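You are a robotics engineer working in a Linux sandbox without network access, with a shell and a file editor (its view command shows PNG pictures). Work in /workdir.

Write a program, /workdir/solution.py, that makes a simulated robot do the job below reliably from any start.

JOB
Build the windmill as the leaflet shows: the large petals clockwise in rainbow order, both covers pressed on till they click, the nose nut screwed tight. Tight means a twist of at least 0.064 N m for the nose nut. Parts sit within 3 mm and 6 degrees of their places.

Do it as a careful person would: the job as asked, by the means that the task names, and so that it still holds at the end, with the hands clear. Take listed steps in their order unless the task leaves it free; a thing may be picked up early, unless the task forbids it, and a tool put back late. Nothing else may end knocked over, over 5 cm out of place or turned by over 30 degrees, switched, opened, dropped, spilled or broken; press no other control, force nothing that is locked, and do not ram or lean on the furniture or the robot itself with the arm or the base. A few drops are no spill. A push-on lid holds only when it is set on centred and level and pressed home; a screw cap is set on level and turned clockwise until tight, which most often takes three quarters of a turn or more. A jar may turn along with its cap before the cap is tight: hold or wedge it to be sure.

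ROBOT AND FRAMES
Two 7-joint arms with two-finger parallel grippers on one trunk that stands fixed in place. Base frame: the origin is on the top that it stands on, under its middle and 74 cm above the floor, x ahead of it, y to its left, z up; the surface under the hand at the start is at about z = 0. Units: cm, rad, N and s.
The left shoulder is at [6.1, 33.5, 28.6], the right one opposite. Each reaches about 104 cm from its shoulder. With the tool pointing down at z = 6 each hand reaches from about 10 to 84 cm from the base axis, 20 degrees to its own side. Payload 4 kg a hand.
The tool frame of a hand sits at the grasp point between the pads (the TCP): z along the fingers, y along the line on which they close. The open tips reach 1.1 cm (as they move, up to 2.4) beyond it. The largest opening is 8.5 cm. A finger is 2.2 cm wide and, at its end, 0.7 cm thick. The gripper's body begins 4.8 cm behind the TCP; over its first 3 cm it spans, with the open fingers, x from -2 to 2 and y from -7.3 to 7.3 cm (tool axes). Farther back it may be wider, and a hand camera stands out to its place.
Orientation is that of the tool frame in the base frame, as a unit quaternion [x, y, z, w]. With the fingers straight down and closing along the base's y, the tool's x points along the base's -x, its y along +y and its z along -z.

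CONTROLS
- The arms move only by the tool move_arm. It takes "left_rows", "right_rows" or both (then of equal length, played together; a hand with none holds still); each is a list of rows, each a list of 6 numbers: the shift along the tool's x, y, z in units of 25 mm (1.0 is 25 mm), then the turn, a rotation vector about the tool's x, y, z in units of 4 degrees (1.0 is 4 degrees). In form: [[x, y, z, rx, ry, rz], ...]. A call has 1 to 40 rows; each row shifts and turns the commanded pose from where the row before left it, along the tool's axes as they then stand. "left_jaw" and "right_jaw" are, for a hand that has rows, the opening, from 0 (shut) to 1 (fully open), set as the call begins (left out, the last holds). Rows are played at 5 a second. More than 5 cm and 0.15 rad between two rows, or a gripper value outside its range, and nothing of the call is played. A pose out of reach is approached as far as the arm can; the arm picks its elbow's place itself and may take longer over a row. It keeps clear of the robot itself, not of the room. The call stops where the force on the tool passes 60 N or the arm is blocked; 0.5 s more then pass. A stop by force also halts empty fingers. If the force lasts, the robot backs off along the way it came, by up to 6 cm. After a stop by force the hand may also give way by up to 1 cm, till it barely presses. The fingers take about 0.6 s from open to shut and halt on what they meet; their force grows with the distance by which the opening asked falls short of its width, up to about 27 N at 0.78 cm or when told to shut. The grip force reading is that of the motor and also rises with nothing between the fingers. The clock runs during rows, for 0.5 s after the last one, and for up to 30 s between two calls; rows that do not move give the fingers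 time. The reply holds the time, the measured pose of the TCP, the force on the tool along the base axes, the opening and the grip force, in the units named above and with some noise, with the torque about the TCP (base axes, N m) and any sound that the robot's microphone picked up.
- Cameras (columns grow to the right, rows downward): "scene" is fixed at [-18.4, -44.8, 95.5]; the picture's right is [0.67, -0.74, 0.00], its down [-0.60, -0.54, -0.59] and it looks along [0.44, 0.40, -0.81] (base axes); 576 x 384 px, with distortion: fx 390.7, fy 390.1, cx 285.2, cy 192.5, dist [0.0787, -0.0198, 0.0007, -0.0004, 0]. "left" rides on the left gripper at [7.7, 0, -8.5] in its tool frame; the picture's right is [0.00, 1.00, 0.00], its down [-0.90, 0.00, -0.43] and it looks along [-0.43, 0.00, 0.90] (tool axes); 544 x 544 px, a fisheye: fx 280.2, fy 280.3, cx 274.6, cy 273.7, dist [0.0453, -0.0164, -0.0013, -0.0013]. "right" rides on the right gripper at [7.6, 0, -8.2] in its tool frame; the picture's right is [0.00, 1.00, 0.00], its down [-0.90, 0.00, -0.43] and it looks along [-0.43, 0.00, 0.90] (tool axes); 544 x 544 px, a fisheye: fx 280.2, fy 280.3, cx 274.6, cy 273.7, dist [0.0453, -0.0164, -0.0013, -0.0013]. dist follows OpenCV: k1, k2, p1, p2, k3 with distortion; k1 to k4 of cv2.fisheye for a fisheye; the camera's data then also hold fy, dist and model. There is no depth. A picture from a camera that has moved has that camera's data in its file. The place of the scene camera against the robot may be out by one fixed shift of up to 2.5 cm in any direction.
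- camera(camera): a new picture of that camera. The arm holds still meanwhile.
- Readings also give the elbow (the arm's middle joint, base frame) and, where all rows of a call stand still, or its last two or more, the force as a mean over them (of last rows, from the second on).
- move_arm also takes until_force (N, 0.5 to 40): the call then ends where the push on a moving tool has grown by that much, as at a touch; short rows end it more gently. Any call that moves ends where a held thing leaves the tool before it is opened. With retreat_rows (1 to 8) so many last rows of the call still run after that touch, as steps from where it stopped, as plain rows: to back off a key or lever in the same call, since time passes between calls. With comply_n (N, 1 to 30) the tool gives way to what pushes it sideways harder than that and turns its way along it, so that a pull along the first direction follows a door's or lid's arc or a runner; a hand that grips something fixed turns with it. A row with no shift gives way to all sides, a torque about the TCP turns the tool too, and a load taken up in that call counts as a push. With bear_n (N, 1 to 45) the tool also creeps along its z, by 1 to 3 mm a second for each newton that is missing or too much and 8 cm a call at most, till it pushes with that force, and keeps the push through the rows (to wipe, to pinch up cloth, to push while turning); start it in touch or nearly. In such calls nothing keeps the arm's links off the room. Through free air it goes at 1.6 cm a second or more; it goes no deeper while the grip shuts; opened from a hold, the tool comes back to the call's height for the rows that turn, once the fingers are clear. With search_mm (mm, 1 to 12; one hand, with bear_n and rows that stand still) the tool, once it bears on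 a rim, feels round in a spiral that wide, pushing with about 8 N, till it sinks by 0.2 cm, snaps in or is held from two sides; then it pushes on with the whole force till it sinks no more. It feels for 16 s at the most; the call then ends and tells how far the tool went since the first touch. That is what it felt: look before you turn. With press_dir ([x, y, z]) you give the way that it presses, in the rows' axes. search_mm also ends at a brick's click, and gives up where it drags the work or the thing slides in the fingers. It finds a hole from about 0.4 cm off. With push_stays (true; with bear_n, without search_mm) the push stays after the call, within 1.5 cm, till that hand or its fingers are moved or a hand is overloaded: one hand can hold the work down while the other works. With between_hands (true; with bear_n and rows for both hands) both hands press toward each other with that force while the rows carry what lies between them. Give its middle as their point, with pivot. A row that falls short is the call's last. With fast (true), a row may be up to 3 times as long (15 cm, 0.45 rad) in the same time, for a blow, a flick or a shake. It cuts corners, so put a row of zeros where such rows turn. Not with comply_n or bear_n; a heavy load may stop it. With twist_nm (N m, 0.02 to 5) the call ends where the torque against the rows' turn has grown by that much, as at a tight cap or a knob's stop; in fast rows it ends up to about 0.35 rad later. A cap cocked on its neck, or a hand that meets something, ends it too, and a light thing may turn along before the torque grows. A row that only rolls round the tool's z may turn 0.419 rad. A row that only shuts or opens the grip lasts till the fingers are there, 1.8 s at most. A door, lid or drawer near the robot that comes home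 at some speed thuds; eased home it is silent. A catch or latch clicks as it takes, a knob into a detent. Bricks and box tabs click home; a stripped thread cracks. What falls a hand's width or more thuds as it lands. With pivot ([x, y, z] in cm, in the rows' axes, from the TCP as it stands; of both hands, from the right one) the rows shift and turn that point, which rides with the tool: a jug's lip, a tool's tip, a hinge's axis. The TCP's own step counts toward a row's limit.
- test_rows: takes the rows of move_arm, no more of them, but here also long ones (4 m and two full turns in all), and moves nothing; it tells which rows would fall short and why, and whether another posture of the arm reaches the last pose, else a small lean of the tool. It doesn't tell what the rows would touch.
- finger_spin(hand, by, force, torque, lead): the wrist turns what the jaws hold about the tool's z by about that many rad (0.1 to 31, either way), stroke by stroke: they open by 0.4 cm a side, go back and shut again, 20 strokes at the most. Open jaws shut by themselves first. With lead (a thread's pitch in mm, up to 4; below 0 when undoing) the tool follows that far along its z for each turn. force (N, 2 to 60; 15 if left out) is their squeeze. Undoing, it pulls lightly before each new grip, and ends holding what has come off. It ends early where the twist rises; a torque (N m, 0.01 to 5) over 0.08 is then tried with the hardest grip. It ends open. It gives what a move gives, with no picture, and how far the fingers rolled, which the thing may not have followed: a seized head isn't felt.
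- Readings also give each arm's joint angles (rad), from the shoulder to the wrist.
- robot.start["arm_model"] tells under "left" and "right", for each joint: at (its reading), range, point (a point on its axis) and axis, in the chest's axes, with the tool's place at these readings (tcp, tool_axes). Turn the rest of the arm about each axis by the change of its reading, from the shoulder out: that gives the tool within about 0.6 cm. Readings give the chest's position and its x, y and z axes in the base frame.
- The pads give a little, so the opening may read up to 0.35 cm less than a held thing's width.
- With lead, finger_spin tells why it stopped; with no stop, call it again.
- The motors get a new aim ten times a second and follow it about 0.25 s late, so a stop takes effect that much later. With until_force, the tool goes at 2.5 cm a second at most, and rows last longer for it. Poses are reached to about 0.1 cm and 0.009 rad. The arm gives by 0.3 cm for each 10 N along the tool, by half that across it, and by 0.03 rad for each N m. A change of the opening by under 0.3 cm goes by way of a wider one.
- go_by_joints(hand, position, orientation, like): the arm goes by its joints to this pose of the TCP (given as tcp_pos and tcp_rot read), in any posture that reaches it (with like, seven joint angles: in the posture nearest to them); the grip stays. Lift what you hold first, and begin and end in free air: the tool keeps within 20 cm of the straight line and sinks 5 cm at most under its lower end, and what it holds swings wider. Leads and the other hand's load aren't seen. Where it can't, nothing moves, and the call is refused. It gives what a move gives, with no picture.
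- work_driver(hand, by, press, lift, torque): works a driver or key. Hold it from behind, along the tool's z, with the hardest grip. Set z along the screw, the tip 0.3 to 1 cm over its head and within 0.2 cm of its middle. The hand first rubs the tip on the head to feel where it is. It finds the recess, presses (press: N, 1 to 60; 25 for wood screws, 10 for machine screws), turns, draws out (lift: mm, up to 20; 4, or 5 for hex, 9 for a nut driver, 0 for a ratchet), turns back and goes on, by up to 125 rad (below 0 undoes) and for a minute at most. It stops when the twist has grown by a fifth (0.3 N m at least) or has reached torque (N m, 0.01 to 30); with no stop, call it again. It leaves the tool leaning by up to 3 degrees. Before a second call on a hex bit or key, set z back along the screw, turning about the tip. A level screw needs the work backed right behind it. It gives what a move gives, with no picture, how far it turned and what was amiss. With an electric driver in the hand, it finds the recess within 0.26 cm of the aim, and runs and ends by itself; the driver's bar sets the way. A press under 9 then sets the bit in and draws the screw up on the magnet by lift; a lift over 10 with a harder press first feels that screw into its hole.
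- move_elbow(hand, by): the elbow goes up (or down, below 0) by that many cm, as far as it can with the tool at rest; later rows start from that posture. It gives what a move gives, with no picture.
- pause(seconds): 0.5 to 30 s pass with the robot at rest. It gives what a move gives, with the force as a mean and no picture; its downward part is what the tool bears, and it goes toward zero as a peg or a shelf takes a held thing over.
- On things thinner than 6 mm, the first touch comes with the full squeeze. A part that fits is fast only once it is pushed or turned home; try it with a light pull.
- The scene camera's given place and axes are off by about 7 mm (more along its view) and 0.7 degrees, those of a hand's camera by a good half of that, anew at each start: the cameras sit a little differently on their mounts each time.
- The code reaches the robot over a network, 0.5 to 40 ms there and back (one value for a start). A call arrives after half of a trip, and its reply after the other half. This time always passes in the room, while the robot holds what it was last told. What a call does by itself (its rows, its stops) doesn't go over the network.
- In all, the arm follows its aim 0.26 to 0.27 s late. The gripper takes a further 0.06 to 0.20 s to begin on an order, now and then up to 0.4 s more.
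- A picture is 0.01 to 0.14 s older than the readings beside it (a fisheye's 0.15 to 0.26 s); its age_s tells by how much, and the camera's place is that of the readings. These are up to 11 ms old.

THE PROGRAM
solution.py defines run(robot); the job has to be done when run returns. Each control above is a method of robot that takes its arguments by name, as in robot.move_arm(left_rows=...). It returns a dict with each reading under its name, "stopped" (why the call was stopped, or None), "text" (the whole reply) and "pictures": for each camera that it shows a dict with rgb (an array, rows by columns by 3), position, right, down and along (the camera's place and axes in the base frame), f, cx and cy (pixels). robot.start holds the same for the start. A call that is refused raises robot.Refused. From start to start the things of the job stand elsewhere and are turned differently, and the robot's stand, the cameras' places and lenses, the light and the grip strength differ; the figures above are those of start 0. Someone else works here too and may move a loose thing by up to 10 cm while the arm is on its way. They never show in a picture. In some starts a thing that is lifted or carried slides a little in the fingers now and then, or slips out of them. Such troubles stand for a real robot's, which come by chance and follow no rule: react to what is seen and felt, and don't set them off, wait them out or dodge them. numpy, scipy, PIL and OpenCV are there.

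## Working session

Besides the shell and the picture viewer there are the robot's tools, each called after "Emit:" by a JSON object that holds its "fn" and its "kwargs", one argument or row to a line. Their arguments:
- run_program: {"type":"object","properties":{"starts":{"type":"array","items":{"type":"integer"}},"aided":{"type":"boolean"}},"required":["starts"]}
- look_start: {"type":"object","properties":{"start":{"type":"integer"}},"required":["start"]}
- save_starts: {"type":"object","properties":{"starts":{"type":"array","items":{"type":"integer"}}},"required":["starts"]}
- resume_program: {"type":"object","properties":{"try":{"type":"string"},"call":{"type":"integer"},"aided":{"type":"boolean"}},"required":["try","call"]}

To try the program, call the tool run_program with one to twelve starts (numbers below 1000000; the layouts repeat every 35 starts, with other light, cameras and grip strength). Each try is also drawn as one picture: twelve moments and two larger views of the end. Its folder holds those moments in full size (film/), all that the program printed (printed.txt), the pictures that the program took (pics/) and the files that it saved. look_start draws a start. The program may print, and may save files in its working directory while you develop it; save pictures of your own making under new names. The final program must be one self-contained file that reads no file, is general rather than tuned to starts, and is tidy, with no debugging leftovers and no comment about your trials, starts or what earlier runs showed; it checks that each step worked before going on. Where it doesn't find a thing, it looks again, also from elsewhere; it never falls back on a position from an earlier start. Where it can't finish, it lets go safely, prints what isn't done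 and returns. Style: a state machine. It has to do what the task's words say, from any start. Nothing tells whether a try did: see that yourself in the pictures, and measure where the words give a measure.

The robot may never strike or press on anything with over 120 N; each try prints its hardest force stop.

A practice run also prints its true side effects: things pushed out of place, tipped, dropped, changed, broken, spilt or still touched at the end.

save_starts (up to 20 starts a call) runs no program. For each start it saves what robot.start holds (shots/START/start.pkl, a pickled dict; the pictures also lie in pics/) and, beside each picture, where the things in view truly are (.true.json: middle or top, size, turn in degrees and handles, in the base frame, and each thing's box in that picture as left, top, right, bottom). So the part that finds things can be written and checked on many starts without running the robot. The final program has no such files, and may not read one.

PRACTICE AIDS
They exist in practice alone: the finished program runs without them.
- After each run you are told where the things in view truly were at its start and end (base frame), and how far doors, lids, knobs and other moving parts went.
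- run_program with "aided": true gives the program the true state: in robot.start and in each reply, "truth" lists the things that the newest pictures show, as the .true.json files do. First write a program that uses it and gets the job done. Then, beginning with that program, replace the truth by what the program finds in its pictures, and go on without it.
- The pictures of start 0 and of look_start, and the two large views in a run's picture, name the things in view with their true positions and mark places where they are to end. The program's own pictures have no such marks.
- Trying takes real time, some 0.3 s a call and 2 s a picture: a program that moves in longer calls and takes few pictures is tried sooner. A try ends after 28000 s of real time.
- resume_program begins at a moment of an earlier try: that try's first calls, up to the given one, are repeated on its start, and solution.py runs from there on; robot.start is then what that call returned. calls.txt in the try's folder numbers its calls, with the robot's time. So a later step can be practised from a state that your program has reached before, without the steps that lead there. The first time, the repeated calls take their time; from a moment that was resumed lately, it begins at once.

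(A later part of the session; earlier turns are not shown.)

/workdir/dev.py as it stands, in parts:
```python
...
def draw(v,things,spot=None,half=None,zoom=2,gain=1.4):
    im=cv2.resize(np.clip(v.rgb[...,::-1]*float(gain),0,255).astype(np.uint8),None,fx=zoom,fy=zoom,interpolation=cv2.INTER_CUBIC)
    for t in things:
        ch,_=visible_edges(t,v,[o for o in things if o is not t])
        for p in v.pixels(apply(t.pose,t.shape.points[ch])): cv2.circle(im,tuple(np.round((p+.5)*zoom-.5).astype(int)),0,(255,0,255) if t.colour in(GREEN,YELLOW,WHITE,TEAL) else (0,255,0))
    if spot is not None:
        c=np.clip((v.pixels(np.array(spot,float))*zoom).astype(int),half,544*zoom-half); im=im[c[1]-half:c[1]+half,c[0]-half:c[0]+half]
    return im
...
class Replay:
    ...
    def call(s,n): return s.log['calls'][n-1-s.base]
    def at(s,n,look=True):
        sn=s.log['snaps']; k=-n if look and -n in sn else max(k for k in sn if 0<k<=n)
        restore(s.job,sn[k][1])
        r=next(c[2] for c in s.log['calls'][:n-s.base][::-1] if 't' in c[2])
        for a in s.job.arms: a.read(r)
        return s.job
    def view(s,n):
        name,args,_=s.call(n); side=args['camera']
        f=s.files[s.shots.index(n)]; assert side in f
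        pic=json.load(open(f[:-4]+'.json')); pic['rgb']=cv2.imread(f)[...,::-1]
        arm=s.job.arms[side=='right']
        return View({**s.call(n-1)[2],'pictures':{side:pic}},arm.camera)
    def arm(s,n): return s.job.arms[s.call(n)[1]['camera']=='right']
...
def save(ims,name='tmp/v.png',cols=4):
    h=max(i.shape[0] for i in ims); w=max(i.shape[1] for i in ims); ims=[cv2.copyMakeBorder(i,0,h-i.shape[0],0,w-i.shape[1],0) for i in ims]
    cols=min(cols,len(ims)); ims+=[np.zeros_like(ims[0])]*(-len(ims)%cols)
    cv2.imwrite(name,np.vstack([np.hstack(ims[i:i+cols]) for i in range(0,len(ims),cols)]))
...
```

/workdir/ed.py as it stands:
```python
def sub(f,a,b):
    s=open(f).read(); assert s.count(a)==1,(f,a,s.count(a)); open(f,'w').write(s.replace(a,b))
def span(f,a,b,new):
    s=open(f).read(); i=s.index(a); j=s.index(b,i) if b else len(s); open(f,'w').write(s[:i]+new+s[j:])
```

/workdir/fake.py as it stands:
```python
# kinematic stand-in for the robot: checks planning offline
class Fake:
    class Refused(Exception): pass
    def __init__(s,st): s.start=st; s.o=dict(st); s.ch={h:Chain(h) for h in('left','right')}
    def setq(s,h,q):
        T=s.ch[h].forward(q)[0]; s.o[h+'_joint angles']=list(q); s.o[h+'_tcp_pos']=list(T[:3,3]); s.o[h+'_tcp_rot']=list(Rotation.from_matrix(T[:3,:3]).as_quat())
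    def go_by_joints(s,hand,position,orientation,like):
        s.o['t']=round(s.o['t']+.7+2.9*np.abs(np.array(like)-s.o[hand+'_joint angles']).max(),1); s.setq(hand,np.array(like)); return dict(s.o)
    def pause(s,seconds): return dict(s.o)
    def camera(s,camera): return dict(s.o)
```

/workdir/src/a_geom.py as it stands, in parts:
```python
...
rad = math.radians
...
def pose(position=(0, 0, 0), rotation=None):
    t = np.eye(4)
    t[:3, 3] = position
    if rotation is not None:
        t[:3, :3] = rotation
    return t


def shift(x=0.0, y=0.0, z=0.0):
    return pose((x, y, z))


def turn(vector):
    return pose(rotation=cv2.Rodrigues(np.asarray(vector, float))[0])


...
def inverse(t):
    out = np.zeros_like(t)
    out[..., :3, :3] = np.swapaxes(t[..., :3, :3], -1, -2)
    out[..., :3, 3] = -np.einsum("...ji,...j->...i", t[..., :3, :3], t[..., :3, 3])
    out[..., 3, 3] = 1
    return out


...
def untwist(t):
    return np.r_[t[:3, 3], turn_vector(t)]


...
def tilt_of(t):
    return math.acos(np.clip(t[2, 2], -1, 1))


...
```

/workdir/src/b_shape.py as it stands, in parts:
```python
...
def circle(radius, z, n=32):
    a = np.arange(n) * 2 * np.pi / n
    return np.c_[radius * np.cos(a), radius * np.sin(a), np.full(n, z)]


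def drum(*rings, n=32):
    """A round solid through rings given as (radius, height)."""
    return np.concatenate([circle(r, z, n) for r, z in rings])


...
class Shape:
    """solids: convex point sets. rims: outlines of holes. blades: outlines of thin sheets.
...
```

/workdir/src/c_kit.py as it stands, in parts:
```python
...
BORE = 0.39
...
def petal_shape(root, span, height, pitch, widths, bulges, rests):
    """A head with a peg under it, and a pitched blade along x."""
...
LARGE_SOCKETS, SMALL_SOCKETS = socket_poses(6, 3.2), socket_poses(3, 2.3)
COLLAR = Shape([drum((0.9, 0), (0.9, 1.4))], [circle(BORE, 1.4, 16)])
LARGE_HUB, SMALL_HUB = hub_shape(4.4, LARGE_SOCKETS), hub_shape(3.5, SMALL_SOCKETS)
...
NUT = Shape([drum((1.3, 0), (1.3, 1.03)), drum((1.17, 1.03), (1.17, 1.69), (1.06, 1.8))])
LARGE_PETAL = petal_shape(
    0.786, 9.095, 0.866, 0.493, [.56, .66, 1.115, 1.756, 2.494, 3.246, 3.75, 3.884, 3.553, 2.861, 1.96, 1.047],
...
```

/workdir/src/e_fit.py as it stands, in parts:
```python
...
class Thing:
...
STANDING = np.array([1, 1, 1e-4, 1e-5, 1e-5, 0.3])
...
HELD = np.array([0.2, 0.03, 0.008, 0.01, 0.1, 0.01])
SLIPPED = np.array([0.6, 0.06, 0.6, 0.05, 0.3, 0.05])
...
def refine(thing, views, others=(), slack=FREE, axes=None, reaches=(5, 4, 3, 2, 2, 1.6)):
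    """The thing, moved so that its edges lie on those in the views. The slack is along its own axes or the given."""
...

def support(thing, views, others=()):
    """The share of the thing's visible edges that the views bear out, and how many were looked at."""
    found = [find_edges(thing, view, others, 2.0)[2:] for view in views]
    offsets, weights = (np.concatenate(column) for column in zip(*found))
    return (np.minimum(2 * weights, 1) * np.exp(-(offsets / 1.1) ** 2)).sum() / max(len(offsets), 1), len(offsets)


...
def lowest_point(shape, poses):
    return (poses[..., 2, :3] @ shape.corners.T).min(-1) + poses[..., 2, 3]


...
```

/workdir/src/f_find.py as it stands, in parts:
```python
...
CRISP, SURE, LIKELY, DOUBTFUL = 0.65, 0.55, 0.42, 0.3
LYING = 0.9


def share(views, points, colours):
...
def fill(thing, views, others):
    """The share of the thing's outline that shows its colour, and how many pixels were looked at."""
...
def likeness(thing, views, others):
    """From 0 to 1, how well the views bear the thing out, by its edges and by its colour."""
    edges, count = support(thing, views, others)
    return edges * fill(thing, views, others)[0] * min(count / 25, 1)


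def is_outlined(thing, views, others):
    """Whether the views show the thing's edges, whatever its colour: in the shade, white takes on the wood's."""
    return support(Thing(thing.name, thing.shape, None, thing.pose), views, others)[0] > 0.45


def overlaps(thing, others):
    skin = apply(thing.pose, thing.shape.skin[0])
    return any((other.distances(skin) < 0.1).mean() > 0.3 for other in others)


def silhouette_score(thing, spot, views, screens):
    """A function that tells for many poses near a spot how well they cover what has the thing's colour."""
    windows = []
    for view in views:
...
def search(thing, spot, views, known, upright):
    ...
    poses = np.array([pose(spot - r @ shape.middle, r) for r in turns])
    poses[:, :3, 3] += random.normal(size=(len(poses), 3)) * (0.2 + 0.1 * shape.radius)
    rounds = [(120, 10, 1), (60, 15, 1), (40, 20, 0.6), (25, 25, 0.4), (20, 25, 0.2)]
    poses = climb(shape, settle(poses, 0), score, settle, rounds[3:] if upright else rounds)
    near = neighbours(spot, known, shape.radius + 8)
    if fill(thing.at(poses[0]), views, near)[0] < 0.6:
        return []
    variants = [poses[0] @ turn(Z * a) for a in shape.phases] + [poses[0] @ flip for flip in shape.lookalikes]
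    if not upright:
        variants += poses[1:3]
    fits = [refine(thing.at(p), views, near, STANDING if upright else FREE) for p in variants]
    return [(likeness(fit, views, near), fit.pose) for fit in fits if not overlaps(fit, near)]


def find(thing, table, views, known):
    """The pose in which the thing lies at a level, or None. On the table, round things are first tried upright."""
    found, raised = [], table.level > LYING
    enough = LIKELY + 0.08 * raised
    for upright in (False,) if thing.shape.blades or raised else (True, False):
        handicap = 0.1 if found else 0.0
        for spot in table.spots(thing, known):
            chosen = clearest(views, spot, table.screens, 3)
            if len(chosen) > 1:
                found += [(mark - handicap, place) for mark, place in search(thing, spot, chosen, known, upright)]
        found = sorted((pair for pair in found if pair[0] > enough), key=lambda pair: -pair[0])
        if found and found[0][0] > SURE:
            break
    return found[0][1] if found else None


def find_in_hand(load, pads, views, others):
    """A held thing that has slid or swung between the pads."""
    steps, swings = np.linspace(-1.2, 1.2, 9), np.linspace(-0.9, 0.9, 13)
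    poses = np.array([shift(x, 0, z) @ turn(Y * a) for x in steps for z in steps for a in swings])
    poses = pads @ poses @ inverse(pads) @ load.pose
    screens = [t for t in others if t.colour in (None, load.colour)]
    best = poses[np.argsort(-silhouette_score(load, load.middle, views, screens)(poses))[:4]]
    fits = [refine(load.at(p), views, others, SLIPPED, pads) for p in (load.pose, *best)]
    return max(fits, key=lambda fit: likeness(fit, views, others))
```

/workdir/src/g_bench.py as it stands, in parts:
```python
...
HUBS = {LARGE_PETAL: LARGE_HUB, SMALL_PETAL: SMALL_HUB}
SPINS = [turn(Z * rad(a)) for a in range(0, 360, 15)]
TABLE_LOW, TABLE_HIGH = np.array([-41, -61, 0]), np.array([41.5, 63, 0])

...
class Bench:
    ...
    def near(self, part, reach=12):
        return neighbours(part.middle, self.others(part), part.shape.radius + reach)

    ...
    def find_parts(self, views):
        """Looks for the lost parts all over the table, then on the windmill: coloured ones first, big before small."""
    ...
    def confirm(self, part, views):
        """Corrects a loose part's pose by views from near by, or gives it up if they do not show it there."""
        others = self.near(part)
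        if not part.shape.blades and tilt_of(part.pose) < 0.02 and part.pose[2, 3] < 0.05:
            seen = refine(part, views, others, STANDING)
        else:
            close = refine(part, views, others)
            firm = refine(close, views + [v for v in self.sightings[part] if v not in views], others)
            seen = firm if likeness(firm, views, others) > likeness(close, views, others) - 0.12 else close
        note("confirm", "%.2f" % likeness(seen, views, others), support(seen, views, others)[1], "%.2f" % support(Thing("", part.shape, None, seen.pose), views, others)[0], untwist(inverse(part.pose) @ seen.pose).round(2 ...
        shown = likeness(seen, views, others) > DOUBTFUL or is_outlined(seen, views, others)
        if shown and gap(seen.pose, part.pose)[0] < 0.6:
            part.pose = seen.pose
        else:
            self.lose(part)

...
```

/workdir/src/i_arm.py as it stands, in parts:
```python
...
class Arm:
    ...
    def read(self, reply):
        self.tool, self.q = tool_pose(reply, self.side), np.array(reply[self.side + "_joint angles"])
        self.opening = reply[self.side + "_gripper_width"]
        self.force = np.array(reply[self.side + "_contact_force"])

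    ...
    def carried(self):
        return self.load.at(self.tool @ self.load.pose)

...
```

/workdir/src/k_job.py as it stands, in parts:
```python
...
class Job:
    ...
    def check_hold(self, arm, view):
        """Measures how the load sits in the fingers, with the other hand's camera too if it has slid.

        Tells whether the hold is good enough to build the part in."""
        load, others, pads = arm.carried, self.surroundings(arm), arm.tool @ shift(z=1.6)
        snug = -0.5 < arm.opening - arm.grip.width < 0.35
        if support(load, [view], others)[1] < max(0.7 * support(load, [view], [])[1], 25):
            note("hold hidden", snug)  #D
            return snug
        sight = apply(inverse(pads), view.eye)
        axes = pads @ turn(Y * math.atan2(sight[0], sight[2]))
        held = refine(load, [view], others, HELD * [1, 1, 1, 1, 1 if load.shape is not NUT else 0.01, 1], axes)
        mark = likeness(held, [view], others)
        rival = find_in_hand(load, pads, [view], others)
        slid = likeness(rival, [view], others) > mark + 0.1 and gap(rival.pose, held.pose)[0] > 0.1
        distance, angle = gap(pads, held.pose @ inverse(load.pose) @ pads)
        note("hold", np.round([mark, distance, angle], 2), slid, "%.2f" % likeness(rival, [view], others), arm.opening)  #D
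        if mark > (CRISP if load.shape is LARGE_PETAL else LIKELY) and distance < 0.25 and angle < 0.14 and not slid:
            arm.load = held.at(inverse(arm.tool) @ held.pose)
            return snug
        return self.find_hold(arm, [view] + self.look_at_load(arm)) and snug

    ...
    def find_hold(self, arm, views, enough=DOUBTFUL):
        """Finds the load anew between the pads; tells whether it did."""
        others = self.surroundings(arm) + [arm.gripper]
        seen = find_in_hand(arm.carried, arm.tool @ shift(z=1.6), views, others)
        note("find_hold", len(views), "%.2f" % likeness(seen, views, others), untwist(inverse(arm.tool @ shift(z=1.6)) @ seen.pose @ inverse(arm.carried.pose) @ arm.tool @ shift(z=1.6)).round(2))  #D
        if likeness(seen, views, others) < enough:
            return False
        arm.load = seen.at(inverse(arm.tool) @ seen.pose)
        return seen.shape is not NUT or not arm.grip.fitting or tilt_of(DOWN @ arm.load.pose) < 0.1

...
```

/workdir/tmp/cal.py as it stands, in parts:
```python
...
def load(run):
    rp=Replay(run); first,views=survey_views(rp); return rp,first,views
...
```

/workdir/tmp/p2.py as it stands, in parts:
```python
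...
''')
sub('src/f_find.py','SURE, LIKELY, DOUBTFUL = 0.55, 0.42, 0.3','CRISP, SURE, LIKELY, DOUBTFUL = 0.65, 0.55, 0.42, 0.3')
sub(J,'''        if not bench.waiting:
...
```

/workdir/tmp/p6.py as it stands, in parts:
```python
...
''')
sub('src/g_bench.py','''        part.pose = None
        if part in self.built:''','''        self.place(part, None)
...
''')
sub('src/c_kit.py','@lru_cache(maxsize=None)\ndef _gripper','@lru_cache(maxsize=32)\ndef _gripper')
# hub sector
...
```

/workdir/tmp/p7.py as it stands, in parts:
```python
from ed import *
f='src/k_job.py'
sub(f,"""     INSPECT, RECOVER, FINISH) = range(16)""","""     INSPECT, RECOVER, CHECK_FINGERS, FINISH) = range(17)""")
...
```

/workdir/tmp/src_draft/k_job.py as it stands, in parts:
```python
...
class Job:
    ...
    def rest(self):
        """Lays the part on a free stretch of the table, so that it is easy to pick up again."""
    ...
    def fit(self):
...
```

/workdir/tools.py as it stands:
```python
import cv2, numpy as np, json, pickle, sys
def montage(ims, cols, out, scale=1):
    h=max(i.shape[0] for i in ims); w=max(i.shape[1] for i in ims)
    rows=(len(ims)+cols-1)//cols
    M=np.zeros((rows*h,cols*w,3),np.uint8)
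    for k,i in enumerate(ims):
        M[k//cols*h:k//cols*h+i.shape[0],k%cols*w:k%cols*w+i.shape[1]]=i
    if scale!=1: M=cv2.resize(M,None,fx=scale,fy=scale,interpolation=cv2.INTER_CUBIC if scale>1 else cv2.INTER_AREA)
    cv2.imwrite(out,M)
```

```bash
cd /workdir && cat > tmp/p8.py <<'E'
from ed import *
f='src/f_find.py'
sub(f,"""    edges, count = support(thing, views, others)
    return edges * fill(thing, views, others)[0] * min(count / 25, 1)


def is_outlined(thing, views, others):
    \"\"\"Whether the views show the thing's edges, whatever its colour: in the shade, white takes on the wood's.\"\"\"
    return support(Thing(thing.name, thing.shape, None, thing.pose), views, others)[0] > 0.45
""","""    edges, count = support(thing, views, others)
    return edges * (0.75 if thing.colour is None else fill(thing, views, others)[0]) * min(count / 25, 1)


def plain(thing):
    return Thing(thing.name, thing.shape, None, thing.pose)


def as_held(load):
    \"\"\"A white load is judged by its edges alone: lit from below, white takes on the wood's colour.\"\"\"
    return plain(load) if load.colour == WHITE else load


def is_outlined(thing, views, others):
    \"\"\"Whether the views show the thing's edges, whatever its colour.\"\"\"
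    return support(plain(thing), views, others)[0] > 0.45
""")
sub(f,"fits = [refine(load.at(p), views, others, SLIPPED, pads) for p in (load.pose, *best)]","fits = [refine(as_held(load).at(p), views, others, SLIPPED, pads) for p in (load.pose, *best)]")
span(f,"    if not upright:\n        variants += poses[1:3]","    return [(likeness(fit, views, near), fit.pose)","""    if not upright:
        variants += poses[1:3]
    elif shape in DRUMS:
        on_side = shift(z=shape.corners[:, 0].max()) @ turn(X * np.pi / 2) @ pose(-shape.middle)
        variants += [poses[0] @ spin @ on_side for spin in SPINS]
    fits = [(slide if upright else refine)(thing.at(p), views, near) for p in variants]
""")
sub(f,"On the table, round things are first tried upright.","On the table, round things are first tried at rest.")
s=open(f).read().replace("upright","resting"); open(f,'w').write(s)
sub('src/e_fit.py',"def support(thing","""def slide(thing, views, others=()):
    \"\"\"The same for a thing that rests on the table.\"\"\"
    return refine(thing, views, others, STANDING, pose(thing.middle))


def support(thing""")
sub('src/c_kit.py',"COLLAR = Shape([drum((0.9, 0), (0.9, 1.4))], [circle(BORE, 1.4, 16)])","COLLAR = Shape([drum((0.9, 0), (0.9, 1.4))], [circle(BORE, 1.4, 16), circle(BORE, 0, 16)[::-1]])")
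sub('src/c_kit.py',"LARGE_PETAL = petal_shape(","DRUMS = COLLAR, NUT\nLARGE_PETAL = petal_shape(")
sub('src/g_bench.py',"SPINS = [turn(Z * rad(a)) for a in range(0, 360, 15)]\n","")
sub(f,"LYING = 0.9\n","LYING = 0.9\nSPINS = [turn(Z * rad(a)) for a in range(0, 360, 15)]\n")
sub('src/g_bench.py',"""        if not part.shape.blades and tilt_of(part.pose) < 0.02 and part.pose[2, 3] < 0.05:
            seen = refine(part, views, others, STANDING)
""","""        level = any(abs(part.pose[2, 2] - rest[2, 2]) < 0.001 for rest in part.shape.rests)
        if not part.shape.blades and level and lowest_point(part.shape, part.pose) < 0.05:
            seen = slide(part, views, others)
""")
k='src/k_job.py'
sub(k,"held = refine(load, [view], others, HELD * [1, 1, 1, 1, 1 if load.shape is not NUT else 0.01, 1], axes)","held = refine(as_held(load), [view], others, HELD * [1, 1, 1, 1, 0.01 if load.shape is NUT else 1, 1], axes)")
sub(k,"arm.load = held.at(inverse(arm.tool) @ held.pose)","arm.load = load.at(inverse(arm.tool) @ held.pose)")
sub(k,"arm.load = seen.at(inverse(arm.tool) @ seen.pose)","arm.load = arm.load.at(inverse(arm.tool) @ seen.pose)")
E
PYTHONPATH=. python3 tmp/p8.py; grep -n "STANDING" src/*.py | cut -c1-140; sed -n 1,97p src/a_geom.py | grep -n "def pose" -A8
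cat > tmp/t28.py <<'E'
exec(open('dev.py').read())
for run,ns in (('026_start21',(60,63,66)),('026_start21',(99,102,105)),('026_start21',(129,132,135)),('026_start22',(145,148,151)),('026_start22',(169,172,175)),('026_start22',(199,202,205)),('026_start22',(226,229,232)),('026_start24',(57,60,63)),('026_start20',(61,64,67)),('026_start24',(1006,1009,1012))):
    rp=Replay(run); ns=[k for k in rp.shots if k<=ns[-1]][-3:]; job=rp.at(ns[-1]); vs=[rp.view(n) for n in ns]; b=job.bench; lost=b.lost
    t=time.time(); b.find_parts(vs)
    for c in lost: print(run,ns,c.name,None if c.pose is None else (c.middle,round(tilt_of(c.pose),2),round(likeness(c,vs,b.near(c)),2)),'%.1f'%(time.time()-t))
ims=[]
for run,n in (('026_start23',773),('026_start20',734),('026_start20',793),('021_start18',478)):
    rp=Replay(run); job=rp.at(n); a=rp.arm(n); ims.append(draw(rp.view(n),[a.carried],a.carried.middle,200,3,1.2)); print(run,a.grip.cost,untwist(a.grip.pose).round(2),[rp.call(k)[2].get(a.side+'_gripper_width') for k in range(n-5,n+2)])
save(ims)
E
python3 tmp/t28.py
```

```text
src/e_fit.py:31:STANDING = np.array([1, 1, 1e-4, 1e-5, 1e-5, 0.3])
src/e_fit.py:114:    return refine(thing, views, others, STANDING, pose(thing.middle))
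src/f_find.py:61:    return refine(Thing("cradle", CRADLE, None, poses[marks.argmax()]), views, slack=STANDING)
src/f_find.py:73:    return refine(Thing("leaflet", LEAFLET, None, place), views, slack=STANDING)
src/f_find.py:83:        racks.append(refine(Thing("rack", shape, BROWN, poses[marks.argmax()]), views, slack=STANDING))
src/g_bench.py:102:            adjust_mounts([block], [STANDING], views, reach)
src/g_bench.py:103:        cradle = refine(cradle.at(block.pose), views, slack=STANDING)
src/g_bench.py:107:            adjust_mounts(self.fixtures, [STANDING] * len(self.fixtures), views, reach)
37:def pose(position=(0, 0, 0), rotation=None):
38-    t = np.eye(4)
39-    t[:3, 3] = position
40-    if rotation is not None:
41-        t[:3, :3] = rotation
42-    return t
43-
44-
45-def shift(x=0.0, y=0.0, z=0.0):
026_start21 [60, 63, 66] collar (array([31.11 , 12.328,  0.9  ]), 1.57, np.float64(0.7)) 8.4
026_start21 [99, 102, 105] collar (array([ 32.577, -24.775,   0.9  ]), 1.57, np.float64(0.67)) 8.0
026_start21 [129, 132, 135] collar (array([30.957, 12.392,  0.9  ]), 1.57, np.float64(0.65)) 10.6
026_start22 [145, 148, 151] collar (array([ 29.376, -28.779,   0.9  ]), 1.57, np.float64(0.58)) 19.5
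026_start22 [145, 148, 151] small petal 3 None 19.5
026_start22 [169, 172, 175] collar (array([ 29.352, -28.804,   0.9  ]), 1.57, np.float64(0.5)) 17.9
026_start22 [169, 172, 175] small petal 3 None 17.9
026_start22 [199, 202, 205] collar (array([ 29.286, -28.709,   0.9  ]), 1.57, np.float64(0.54)) 14.0
026_start22 [199, 202, 205] small petal 3 None 14.0
026_start22 [226, 229, 232] collar (array([ 29.305, -28.725,   0.9  ]), 1.57, np.float64(0.53)) 9.8
026_start22 [226, 229, 232] small petal 3 None 9.8
026_start24 [57, 60, 63] collar (array([19.419, 10.595,  0.7  ]), 0.0, np.float64(0.58)) 3.7
026_start20 [61, 64, 67] collar (array([35.21 , 42.075,  0.7  ]), 0.0, np.float64(0.66)) 3.3
026_start24 [1006, 1009, 1012] nose nut (array([69.   , -2.471,  1.3  ]), 1.57, np.float64(0.59)) 2.7
026_start23 0.0 [0.   0.   2.77 3.14 0.   0.  ] [1.23, 1.23, 1.23, 1.23, 1.23, None, 0.0]
026_start20 0.0 [0.   0.   2.77 3.14 0.   0.  ] [1.24, 1.24, 1.24, 1.24, 1.24, None, 0.0]
026_start20 0.0 [0.   0.   2.77 3.14 0.   0.  ] [1.22, 1.22, 1.22, 1.22, 1.22, None, 1.22]
021_start18 0.0 [0.   0.   2.77 0.   3.14 0.  ] [1.29, 1.29, 1.29, 1.29, 1.29, None, 1.29]
```

View /workdir/tmp/v.png

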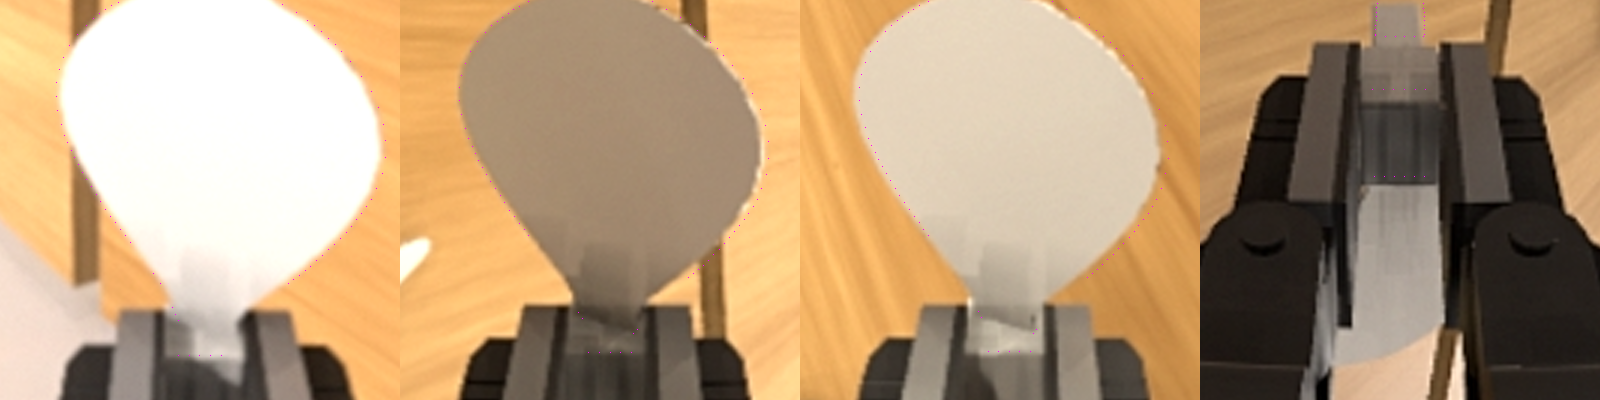

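```bash
cd /workdir && cat > tmp/t29.py <<'E'
exec(open('dev.py').read())
rows=collections.defaultdict(list)
for d in sorted(glob.glob('runs/02[016]*')):
    try: log=pickle.load(open(d+'/log.pkl','rb'))
    except Exception: continue
    sn=log['snaps']
    for l in open(d+'/notes.txt'):
        m=_re.match(r'\[(\d+) \d+\] shut (\S+) of (1.17|1.2|1.56)$',l.strip())
        if not m: continue
        ks=[k for k in sn if k>=int(m[1]) and sn[k][0]=='DECIDE']
        if not ks: continue
        s=sn[min(ks)][1]; g=s['arms'][s['arm']][2]; T=g['pose']
        rows[('small' if s['part']>9 else 'large',m[3],tuple(T[:3,3].round(2)),tuple(T[:3,2].round(2)))].append(float(m[2]))
for k in sorted(rows): print(k[0],k[1],np.array(k[2]),np.array(k[3]),len(rows[k]),np.sort(rows[k])[[0,len(rows[k])//2,-1]])
E
python3 tmp/t29.py
```

```text
large 1.17 [-1.79  0.    1.32] [ 0.95  0.   -0.31] 1 [1.17 1.17 1.17]
large 1.17 [-1.17  0.    2.74] [ 0.74  0.   -0.67] 7 [1.19 1.22 1.23]
large 1.17 [-1.04  0.    3.07] [ 0.41  0.   -0.91] 2 [1.18 1.2  1.2 ]
large 1.17 [-0.82  0.    2.9 ] [ 0.21  0.   -0.98] 4 [1.19 1.22 1.22]
large 1.17 [-0.4   0.    2.77] [ 0.  0. -1.] 12 [1.17 1.2  1.25]
large 1.17 [-0.05  0.    2.9 ] [-0.21  0.   -0.98] 50 [1.16 1.2  1.25]
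large 1.17 [0.33 0.   2.96] [-0.41  0.   -0.91] 4 [1.19 1.2  1.2 ]
large 1.17 [0.57 0.   2.9 ] [-0.59  0.   -0.81] 3 [1.19 1.19 1.23]
large 1.2 [ 0.    0.97 -2.63] [-0.   -0.74  0.67] 2 [1.18 1.21 1.21]
large 1.56 [-0.   -1.28  3.38] [ 0.    0.21 -0.98] 1 [1.62 1.62 1.62]
large 1.56 [-0.   -1.21  3.33] [ 0.    0.41 -0.91] 2 [1.57 1.6  1.6 ]
large 1.56 [-0.   -1.08  3.45] [ 0.    0.59 -0.81] 19 [1.58 1.6  1.64]
small 1.17 [0.   0.   2.77] [ 0.  0. -1.] 39 [1.21 1.25 1.32]
small 1.2 [-0.   -1.46 -2.34] [0.   0.87 0.5 ] 2 [1.17 1.22 1.22]
small 1.2 [-0.   -0.   -2.77] [0. 0. 1.] 2 [1.17 1.21 1.21]
small 1.2 [ 0.    2.49 -1.1 ] [-0.   -0.99 -0.1 ] 2 [1.19 1.21 1.21]
small 1.56 [0.   1.23 3.26] [-0.   -0.41 -0.91] 2 [1.59 1.61 1.61]
```

```bash
cd /workdir && ls && wc -l src/*.py && cat src/j_plan.py
```

```text
ba.py
build.py
dev.py
ed.py
ex1.py
ex2.py
ex3.py
ex4.py
ex_common.py
fake.py
fit0.py
harness.py
kin0.py
kin1.py
lib0.py
ortho.py
pics
planeview.py
runs
shots
solution.py
src
start0
summ.py
tmp
tools.py
    97 src/a_geom.py
   132 src/b_shape.py
   125 src/c_kit.py
   158 src/d_view.py
   220 src/e_fit.py
   241 src/f_find.py
   203 src/g_bench.py
   152 src/h_chain.py
   309 src/i_arm.py
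   367 src/j_plan.py
   642 src/k_job.py
  2646 total


# ----------------------------------------------------------------------------------------------
# Grips and plans
# ----------------------------------------------------------------------------------------------

PAD = 1.1
PLAY, RELEASE = 0.9, 0.6
BLADE_GRIP, RETREAT = 0.2, 7
PASSING_COST, RESTING_COST, AS_HELD_COST = 12, 18, 14


@dataclass(eq=False)
class Grip:
    """pose: the tool in the part's frame. fitting: the part can be built in with this grip."""

    pose: np.ndarray
    width: float
    cost: float
    fitting: bool

    @property
    def opening(self):
        return min(self.width + PLAY, FULL_OPENING)


def pinch(frame, width, lean, cost, fitting):
    """A grip across the frame's y, from its z, with the pads' lowest corners level with its origin.

    With a lean above zero the hand leans toward x, and its camera rides on top."""
    side = 1 if lean >= 0 else -1
    inset = max(PAD - 1.2 * abs(lean), 0.3)
    tool = frame @ shift(side * inset) @ turn(Y * lean) @ DOWN @ shift(side * PAD, 0, -finger_reach(width))
    return Grip(tool, width, cost, fitting)


def edge_pinches(outline, width, depth, cost):
    """Grips on a sheet, from all round its edge."""
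    normal = ring_normal(outline)
    for before, point, after in list(zip(np.roll(outline, 2, 0), outline, np.roll(outline, -2, 0)))[::3]:
        out = unit(np.cross(after - before, normal))
        for side in (normal, -normal):
            yield pinch(pose(point - depth * out, np.array([np.cross(side, out), side, out]).T), width, 0, cost, False)


def face_pinches(petal, frame, width, span, height):
    """Grips on two faces of a petal's head or peg, from all round, as deep as the blade, table and socket allow."""
    points = apply(inverse(frame), np.r_[petal.shape.cloud, petal.shape.points])
    neck = 0.16 * (petal.shape is LARGE_PETAL) * (points[:, 0] > span / 2 + 0.02)
    blade = points[(np.abs(points[:, 1]) > width / 2 + 0.04 - neck) & (np.abs(points[:, 1]) < width / 2 + 1.8)]
    face = box(np.linspace(-span / 2, span / 2, 15), [0], np.linspace(0, height, 15))
    offsets = np.arange(-1.5, 1.51, 0.05)

    def clearing(plane, aside, margin):
        """How far back the fingertips stay to clear a plane, given as the row that yields heights above it."""
        return (margin - plane[3] - offsets * plane[0] + PAD * abs(plane[0]) + aside * abs(plane[1])) / plane[2]

    for lean in np.radians(np.arange(-180, 180, 12)):
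        axes, fitting = turn(Y * lean), height > 0 and abs(lean) < rad(62)
        table = (petal.pose @ frame @ axes)[2]
        (u, _, v), (face_u, _, face_v) = apply(axes.T, blade).T, apply(axes.T, face).T
        tips = np.maximum(np.where(np.abs(u - offsets[:, None]) < PAD + 0.15, v + 0.18, -9).max(1), face_v.min() + 0.35)
        if fitting:
            tips = np.maximum(tips, clearing(axes[2], 0, 0.3))
        if table[2] > 0.3:
            tips = np.maximum(tips, clearing(table, (width + PLAY) / 2 + 0.7, 0.15))
        depths = np.where(np.abs(face_u - offsets[:, None]) < PAD, face_v - tips[:, None], 0)
        contact = (depths > 0).mean(1)
        k = np.argmax(contact - 0.04 * np.abs(offsets - face_u.mean()))
        cost = 5 * max(0.7 - contact[k], 0) + 15 * max(0.55 - depths[k].max(), 0) + min(abs(lean), 1)
        for side in (0, np.pi) if contact[k] > 0.12 and depths[k].max() > 0.3 else ():
            tool = frame @ axes @ shift(offsets[k], 0, tips[k] + finger_reach(width)) @ DOWN @ turn(Z * side)
            yield Grip(tool, width, cost, fitting)


def grips(part):
    shape = part.shape
    if shape.blades:
        return [*face_pinches(part, np.eye(4), HEAD_WIDTH, HEAD_LENGTH, HEAD_TOP),
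                *face_pinches(part, turn(Z * np.pi / 2), HEAD_LENGTH, HEAD_WIDTH, HEAD_TOP),
                *face_pinches(part, turn(Z * np.pi / 2), 1.2, 0.78, -1.55),
                *edge_pinches(shape.blades[0], BLADE_GRIP, 2.0, 0.5)]
    width, floor = {COLLAR: (1.8, 0.22), NUT: (2.6, 0.2), LARGE_HUB: (2.2, 2.15), SMALL_HUB: (2.2, 2.15),
                    LARGE_COVER: (2.36, 0.47), SMALL_COVER: (2.36, 0.47)}[shape]
    found = [pinch(shift(z=floor), width, lean, 1.5 * abs(lean) + (lean < 0), shape is not NUT or lean == 0)
             for lean in np.radians([0, 12, 24, 33, 42, 52, 62, -35, -48, -60])]
    radius, height = shape.corners[:, 0].max(), shape.corners[:, 2].max()
    if 2 * radius < FULL_OPENING - 0.3:
        underside = shift(z=min(height - 0.2, 1.0)) @ turn(X * np.pi)
        found += [pinch(underside, 2 * radius, lean, 1 + abs(lean), False) for lean in np.radians([0, 30, 60])]
    if radius > 2:
        found += list(edge_pinches(circle(radius, 0.15), 0.3, 1.4, 2))[:2]
    return found


def hand_gap(tool, opening, points):
    """How near the gripper comes to the points, up to 1 cm."""
    local = apply(inverse(tool), points)
    local = local[(np.abs(local - [2, 0, -11]) < [8.5, 9, 14.5]).all(1)]
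    return gripper_bulk(opening).distances(local).min(initial=1.0)


def above_table(tool, opening):
    """How much lower the gripper could go before it is too near the table."""
    corners = gripper_bulk(opening).corners
    return (apply(tool, corners)[:, 2] - np.where(corners[:, 2] > -1, 0.08, 0.6)).min()


def crowding(way, opening, things):
    """How tight the gripper's way is among the things; infinite where it would touch one."""
    tools = [way[0]] + [t for a, b in zip(way, way[1:]) for t in between(a, b, 1.5, 0.1)]
    total = 0.0
    for thing in neighbours(way[0][:3, 3], things, 20):
        cloud = thing.cloud
        for tool in tools:
            least = hand_gap(tool, opening, cloud) if tool is tools[0] else min(least, hand_gap(tool, opening, cloud))
            if least < 0.08:
                return np.inf
        total += 3 * max(0.8 - least, 0)
    return total


def suits(part, tool, grip):
    """Whether the fingers come in past the part and close on nothing but the faces meant."""
    cloud = part.cloud
    return (hand_gap(tool, grip.width + 0.2, cloud) > 0.03
            and all(hand_gap(tool @ shift(z=-back), grip.opening, cloud) > 0.08 for back in (0, 1, 2)))


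@dataclass(eq=False)
class Reach:
    """A straight way in from free air. way runs from the target outward; q is the posture at its outer end."""

    cost: float
    choice: int = -1
    way: list = None
    q: np.ndarray = None


def has_room(arm, trail):
    return joint_margin(trail).min() > 0.05 and arm.clearance(trail).min() > -0.5


def way_out(arm, q, first):
    """The way from a posture, first along a vector and then up into free air, and the posture there."""
    hand = arm.hand_balls()
    way, trail = [arm.chain.forward(q)[0]], [q]
    for step in [first] + [3 * Z] * 6:
        way.append(moved(way[-1], step))
        trail = arm.chain.follow(trail[-1], way[-1])
        if not has_room(arm, trail):
            break
        if arm.clearance(trail[-1], hand) > 0.5:
            return way, trail[-1]
    return None, None


def best_reach(arm, tools, costs, steps, hindrance, limit=np.inf):
    """The cheapest of these tool poses that the arm can get to. hindrance(way) adds to a pose's cost.

    steps(tool) gives two shifts: the first of the way out, and one that the arm must have room for as well."""
    best = Reach(limit)
    if not len(tools):
        return best
    q, strain = arm.postures(tools)
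    total = strain + 0.3 * arm.effort(q) + np.asarray(costs)[:, None]
    for k in np.argsort(total.min(1)):
        if total[k].min() >= best.cost:
            break
        first, also = steps(tools[k])
        hindered = hindrance([tools[k], moved(tools[k], first)])
        for j in np.argsort(total[k])[:5]:
            if total[k, j] + hindered >= best.cost:
                break
            way, outer = way_out(arm, q[k, j], first)
            if way and has_room(arm, arm.chain.follow(q[k, j], moved(tools[k], also))):
                best = Reach(total[k, j] + hindered, k, way, outer)
    return best


def spins_of(shape):
    return SPINS[:1] if shape.blades else SPINS


def swept(part, shifts):
    """Points that a part passes as it is shifted from one of these offsets to the next."""
    line = [p for a, b in zip(shifts, shifts[1:]) for p in np.linspace(a, b, int(length(b - a) / 0.3) + 2)]
    return (part.cloud[::4] + np.array(line)[:, None]).reshape(-1, 3)


def is_covered(part, things, start=Z):
    """Whether the windmill is in the way of lifting a part straight up."""
    above = [t for t in things if t.shape is ROTOR or t.pose[2, 3] > max(3.5, part.middle[2] + 2)]
    lifted = swept(part, [start, start + 8 * Z])
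    return any(t.distances(lifted).min() < 0.15 for t in neighbours(part.middle + start, above, part.shape.radius + 6))


def first_lift(part, things):
    """The shift after which a part can go straight up: out from under the petals, if it lies there."""
    if not is_covered(part, things):
        return 0.5 * Z
    axle = next(t for t in things if t.shape is AXLE)
    out = unit((part.middle - axle.middle) * [1, 1, 0])
    for far, angle, height in itertools.product((3, 6, 10, 14), (0, 0.7, -0.7, 1.3, -1.3), (0.5, 1.2, 2.7)):
        aside = apply(turn(Z * angle), far * out) + height * Z
        if not is_covered(part, things, aside):
            passed = swept(part, [height * Z, aside])
            if all(t.distances(passed).min() > 0.1 for t in neighbours(part.middle, things, far + part.shape.radius)):
                return aside
    return 0.5 * Z


def plan_pick(arm, part, grip, things, lift, limit):
    """The best way for an arm to take this grip on a part."""
    tools = [part.pose @ spin @ grip.pose for spin in spins_of(part.shape)]
    tools = [t for t in tools if min(above_table(t, grip.opening), above_table(t, grip.width)) > 0]

    def hindrance(way):
        if not suits(part, way[0], grip):
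            return np.inf
        way_up = [moved(way[0], offset) for offset in (0 * Z, lift[2] * Z, lift, lift + 6 * Z)]
        return crowding(way, grip.opening, things) + crowding(way_up, grip.width, things) / 4

    costs = [grip.cost + 0.8 * (1 + t[2, 2]) for t in tools]
    return best_reach(arm.supposing(opening=grip.opening), tools, costs, lambda t: (backward(t, 8), lift + 3 * Z),
                      hindrance, limit)


def plan_take(arms, part, things, onward=lambda arm, limit: 0, limit=np.inf):
    """The best way to pick a part up, as (cost, arm, grip, reach). onward gives the cost of what follows."""
    best, lift = (limit, None, None, None), first_lift(part, things)
    for grip, arm in itertools.product(sorted(grips(part), key=lambda g: (not g.fitting, g.cost)), arms):
        idle = arm.alone
        reach = plan_pick(idle, part, grip, things, lift, best[0])
        if reach.way:
            loaded = idle.supposing(load=part.at(inverse(grip.pose)), grip=grip, opening=grip.width)
            cost = reach.cost + onward(loaded, best[0] - reach.cost)
            if cost < best[0]:
                best = (cost, arm, grip, reach)
    return best


def free_pushes(part, things):
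    """The shifts along the table that a part has room for, each with the spot behind it where the fingertips start."""
    offsets = (part.cloud - part.middle) * [1, 1, 0]
    for push in np.r_[circle(4, 0, 12), circle(8, 0, 12)] if lowest_point(part.shape, part.pose) < 1 else ():
        passed, ahead = swept(part, [0 * Z, push]), unit(push)
        if all(t.distances(passed).min() > -0.15 for t in neighbours(part.middle, things, part.shape.radius + 9)):
            behind = (offsets @ ahead)[length(np.cross(offsets, ahead)) < 1.8].min() - 1.9
            yield push + 1.2 * ahead, part.middle + behind * ahead


def plan_shove(arms, part, things):
    """The best way to push a part with shut fingers to where it can be picked up, as (arm, reach, push)."""
    best = (None, Reach(np.inf), None)
    for (push, start), arm in itertools.product(free_pushes(part, things), arms):
        tips = [shift(*start[:2]) @ spin @ turn(Y * lean) @ DOWN for spin in SPINS[::2] for lean in (0, -0.35, 0.35)]
        tools = [t @ shift(z=-finger_reach(0)) for t in tips]
        tools = [moved(t, (0.08 - above_table(t, 0)) * Z) for t in tools]

        def hindrance(way):
            return crowding(way, 0, things + [part]) + crowding([way[0], moved(way[0], push)], 0, things)

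        reach = best_reach(arm.alone.supposing(opening=0), tools, [3 * (1 + t[2, 2]) for t in tools],
                           lambda t: (backward(t, 8), push), hindrance, best[1].cost)
        if reach.way and arm.room.to_table_edge(part.middle + push) > part.shape.radius + 2:
            reach.cost += plan_take(arms, part.at(moved(part.pose, push)), things, limit=20)[0]
            best = min(best, (arm, reach, push), key=lambda plan: plan[1].cost)
    return best


def plan_put(arm, seats, costs, things, height, limit):
    """The best way to bring a load straight down from a height into one of the seats, and the empty hand out."""
    width, tools = arm.grip.width, np.array(seats) @ inverse(arm.load.pose)

    def hindrance(way):
        way_back = [way[0], way[0] @ shift(z=-RETREAT)]
        return (crowding(way, width, things) + crowding(way_back, width + RELEASE, things)) / 2

    return best_reach(arm, tools, costs, lambda t: (height * Z, backward(t, 4)), hindrance, limit)


def gates_of(shape):
    """The heights above its seat at which a part may catch: a socket's mouth, the axle's tip and its shoulder."""
    if shape in HUBS:
        return [PEG_LENGTH]
    return [height - LEVELS[shape] for height in (AXLE_TOP, AXLE_SHOULDER) if height > LEVELS[shape]]


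def plan_insert(arm, part, bench, limit, leeway=0.0):
    if not arm.grip.fitting:
        return Reach(limit)
    seats = [moved(seat, leeway * Z) for seat in bench.seats(part)]
    return plan_put(arm, seats, np.zeros(len(seats)), bench.others(part), max(gates_of(part.shape)[0] + 3, 6), limit)


def free_spots(part, bench, near):
    """Spots on the table with room for a part, spread over both sides of the windmill, as (cost, spot)."""
    spots = box(np.arange(14, 62, 3), bench.foot[1] + np.arange(-51, 52, 3), [1])
    room = np.min([t.distances(spots) - 4 * (t.shape in (LEAFLET, PLINTH, MAST)) for t in bench.others(part)], 0)
    keep_off = [(bench.foot, 18)] + [(spot, 4) for spot in bench.shunned]
    room = np.min([room] + [length(spots[:, :2] - spot[:2]) - by for spot, by in keep_off], 0) - part.shape.radius
    costs = 0.08 * length(spots - near) + np.maximum(4.5 - room, 0) + 30 * np.maximum(1.5 - room, 0)
    for side in (spots[:, 1] > bench.foot[1], spots[:, 1] <= bench.foot[1]):
        left = np.where(side, costs, np.inf)
        for _ in range(4):
            best = left.argmin()
            yield costs[best], spots[best]
            left += 6 * (length(spots - spots[best]) < 9)


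def resting_places(arm, spots):
    """Poses in which a load may be let go over these spots, and their costs. The last resort is as it is held."""
    shape, seats, costs = arm.load.shape, [], []
    rests = [(8 * (k > 0), rest) for k, rest in enumerate(shape.rests)] + [(AS_HELD_COST, DOWN @ arm.load.pose)]
    for awkward, rest in rests:
        rest = moved(rest, -apply(rest, shape.middle) * [1, 1, 0] - lowest_point(shape, rest) * Z)
        fall = max(-above_table(rest @ inverse(arm.load.pose), arm.grip.width + RELEASE), 0)
        for (cost, spot), spin in itertools.product(spots, SPINS[::2]) if fall < 0.3 or awkward == AS_HELD_COST else ():
            seats.append(shift(*spot[:2], fall) @ spin @ rest)
            costs.append(cost + awkward + 4 * fall)
    return seats, np.array(costs)


def is_handy(grip, shape):
    """Whether this is the usual grip on a part that lies on the table."""
    return {LARGE_PETAL: grip.width == HEAD_WIDTH, SMALL_PETAL: grip.width == BLADE_GRIP}.get(shape, grip.fitting)


def partners(arm):
    """The fitting grips that a second hand can take on a load: (cost, grip, its pose in the first hand's frame)."""
    load, width, found = arm.load, arm.grip.width, []
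    closed, opened = (gripper_bulk(w).cloud for w in (width, width + PLAY))
    for grip, spin in itertools.product(grips(load.at(shift(z=20))), spins_of(load.shape)[::3]):
        tool = load.pose @ spin @ grip.pose
        if grip.fitting and tool[2, 2] < 0.1 and grip.cost < 0.9:
            least = min([hand_gap(tool @ shift(z=-back), grip.opening, closed) for back in (0, 1.5, 3, 6)]
                        + [hand_gap(tool, grip.width, opened - back * Z) for back in (0, 1.5, 3, 6)])
            if least > 0.25 and suits(load, tool, grip):
                found.append((2 * grip.cost + 4 * (1 - least) + abs(tool[2, 2] + 0.6), grip, tool))
    return sorted(found, key=lambda entry: entry[0])


def plan_pass(giver, tool_in_giver, grip):
    """Where two hands can meet: (the giver's posture, the taker's reach), or None."""
    taker, random = giver.other, giver.random
    theirs = backward(tool_in_giver, 1)
    side = unit(-Z - theirs) * giver.chain.sign
    up = unit(theirs - Z + 0.01 * np.cross(side, [0.6, 0.8, 0]))
    meeting = pose(giver.load.middle, np.array([np.cross(side, up), side, up]).T)
    turns = Rotation.from_euler("ZYX", random.normal(size=(500, 3)) * [0.45, 0.5, 0.2]).as_matrix()
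    places = [pose(random.uniform([20, -32, 10], [58, 32, 26]), r) for r in turns]
    tools = np.array(places) @ inverse(meeting)
    ready = taker.alone.supposing(opening=grip.opening)
    q, strain = giver.postures(tools, giver.hand_balls())
    total = strain.min(1) + ready.postures(tools @ tool_in_giver, ready.hand_balls())[1].min(1)
    total += np.array([0.15 * p[2, 3] + 3 * (length(p[:2, 3] - giver.room.axle[:2]) < 20) for p in places])
    for k in np.argsort(total)[:12]:
        posture, target = q[k, strain[k].argmin()], tools[k] @ tool_in_giver
        if np.isfinite(total[k]):
            facing = ready.supposing(other=giver.supposing(q=posture))
            reach = best_reach(facing, [target], [0], lambda t: (backward(t, 11), 0 * Z), lambda way: 0)
            if reach.way:
                there = taker.supposing(q=taker.chain.follow(reach.q, target)[-1], opening=grip.width)
                if way_out(giver.supposing(other=there, load=None), posture, backward(tools[k], 11))[0]:
                    return posture, reach
    return None
```

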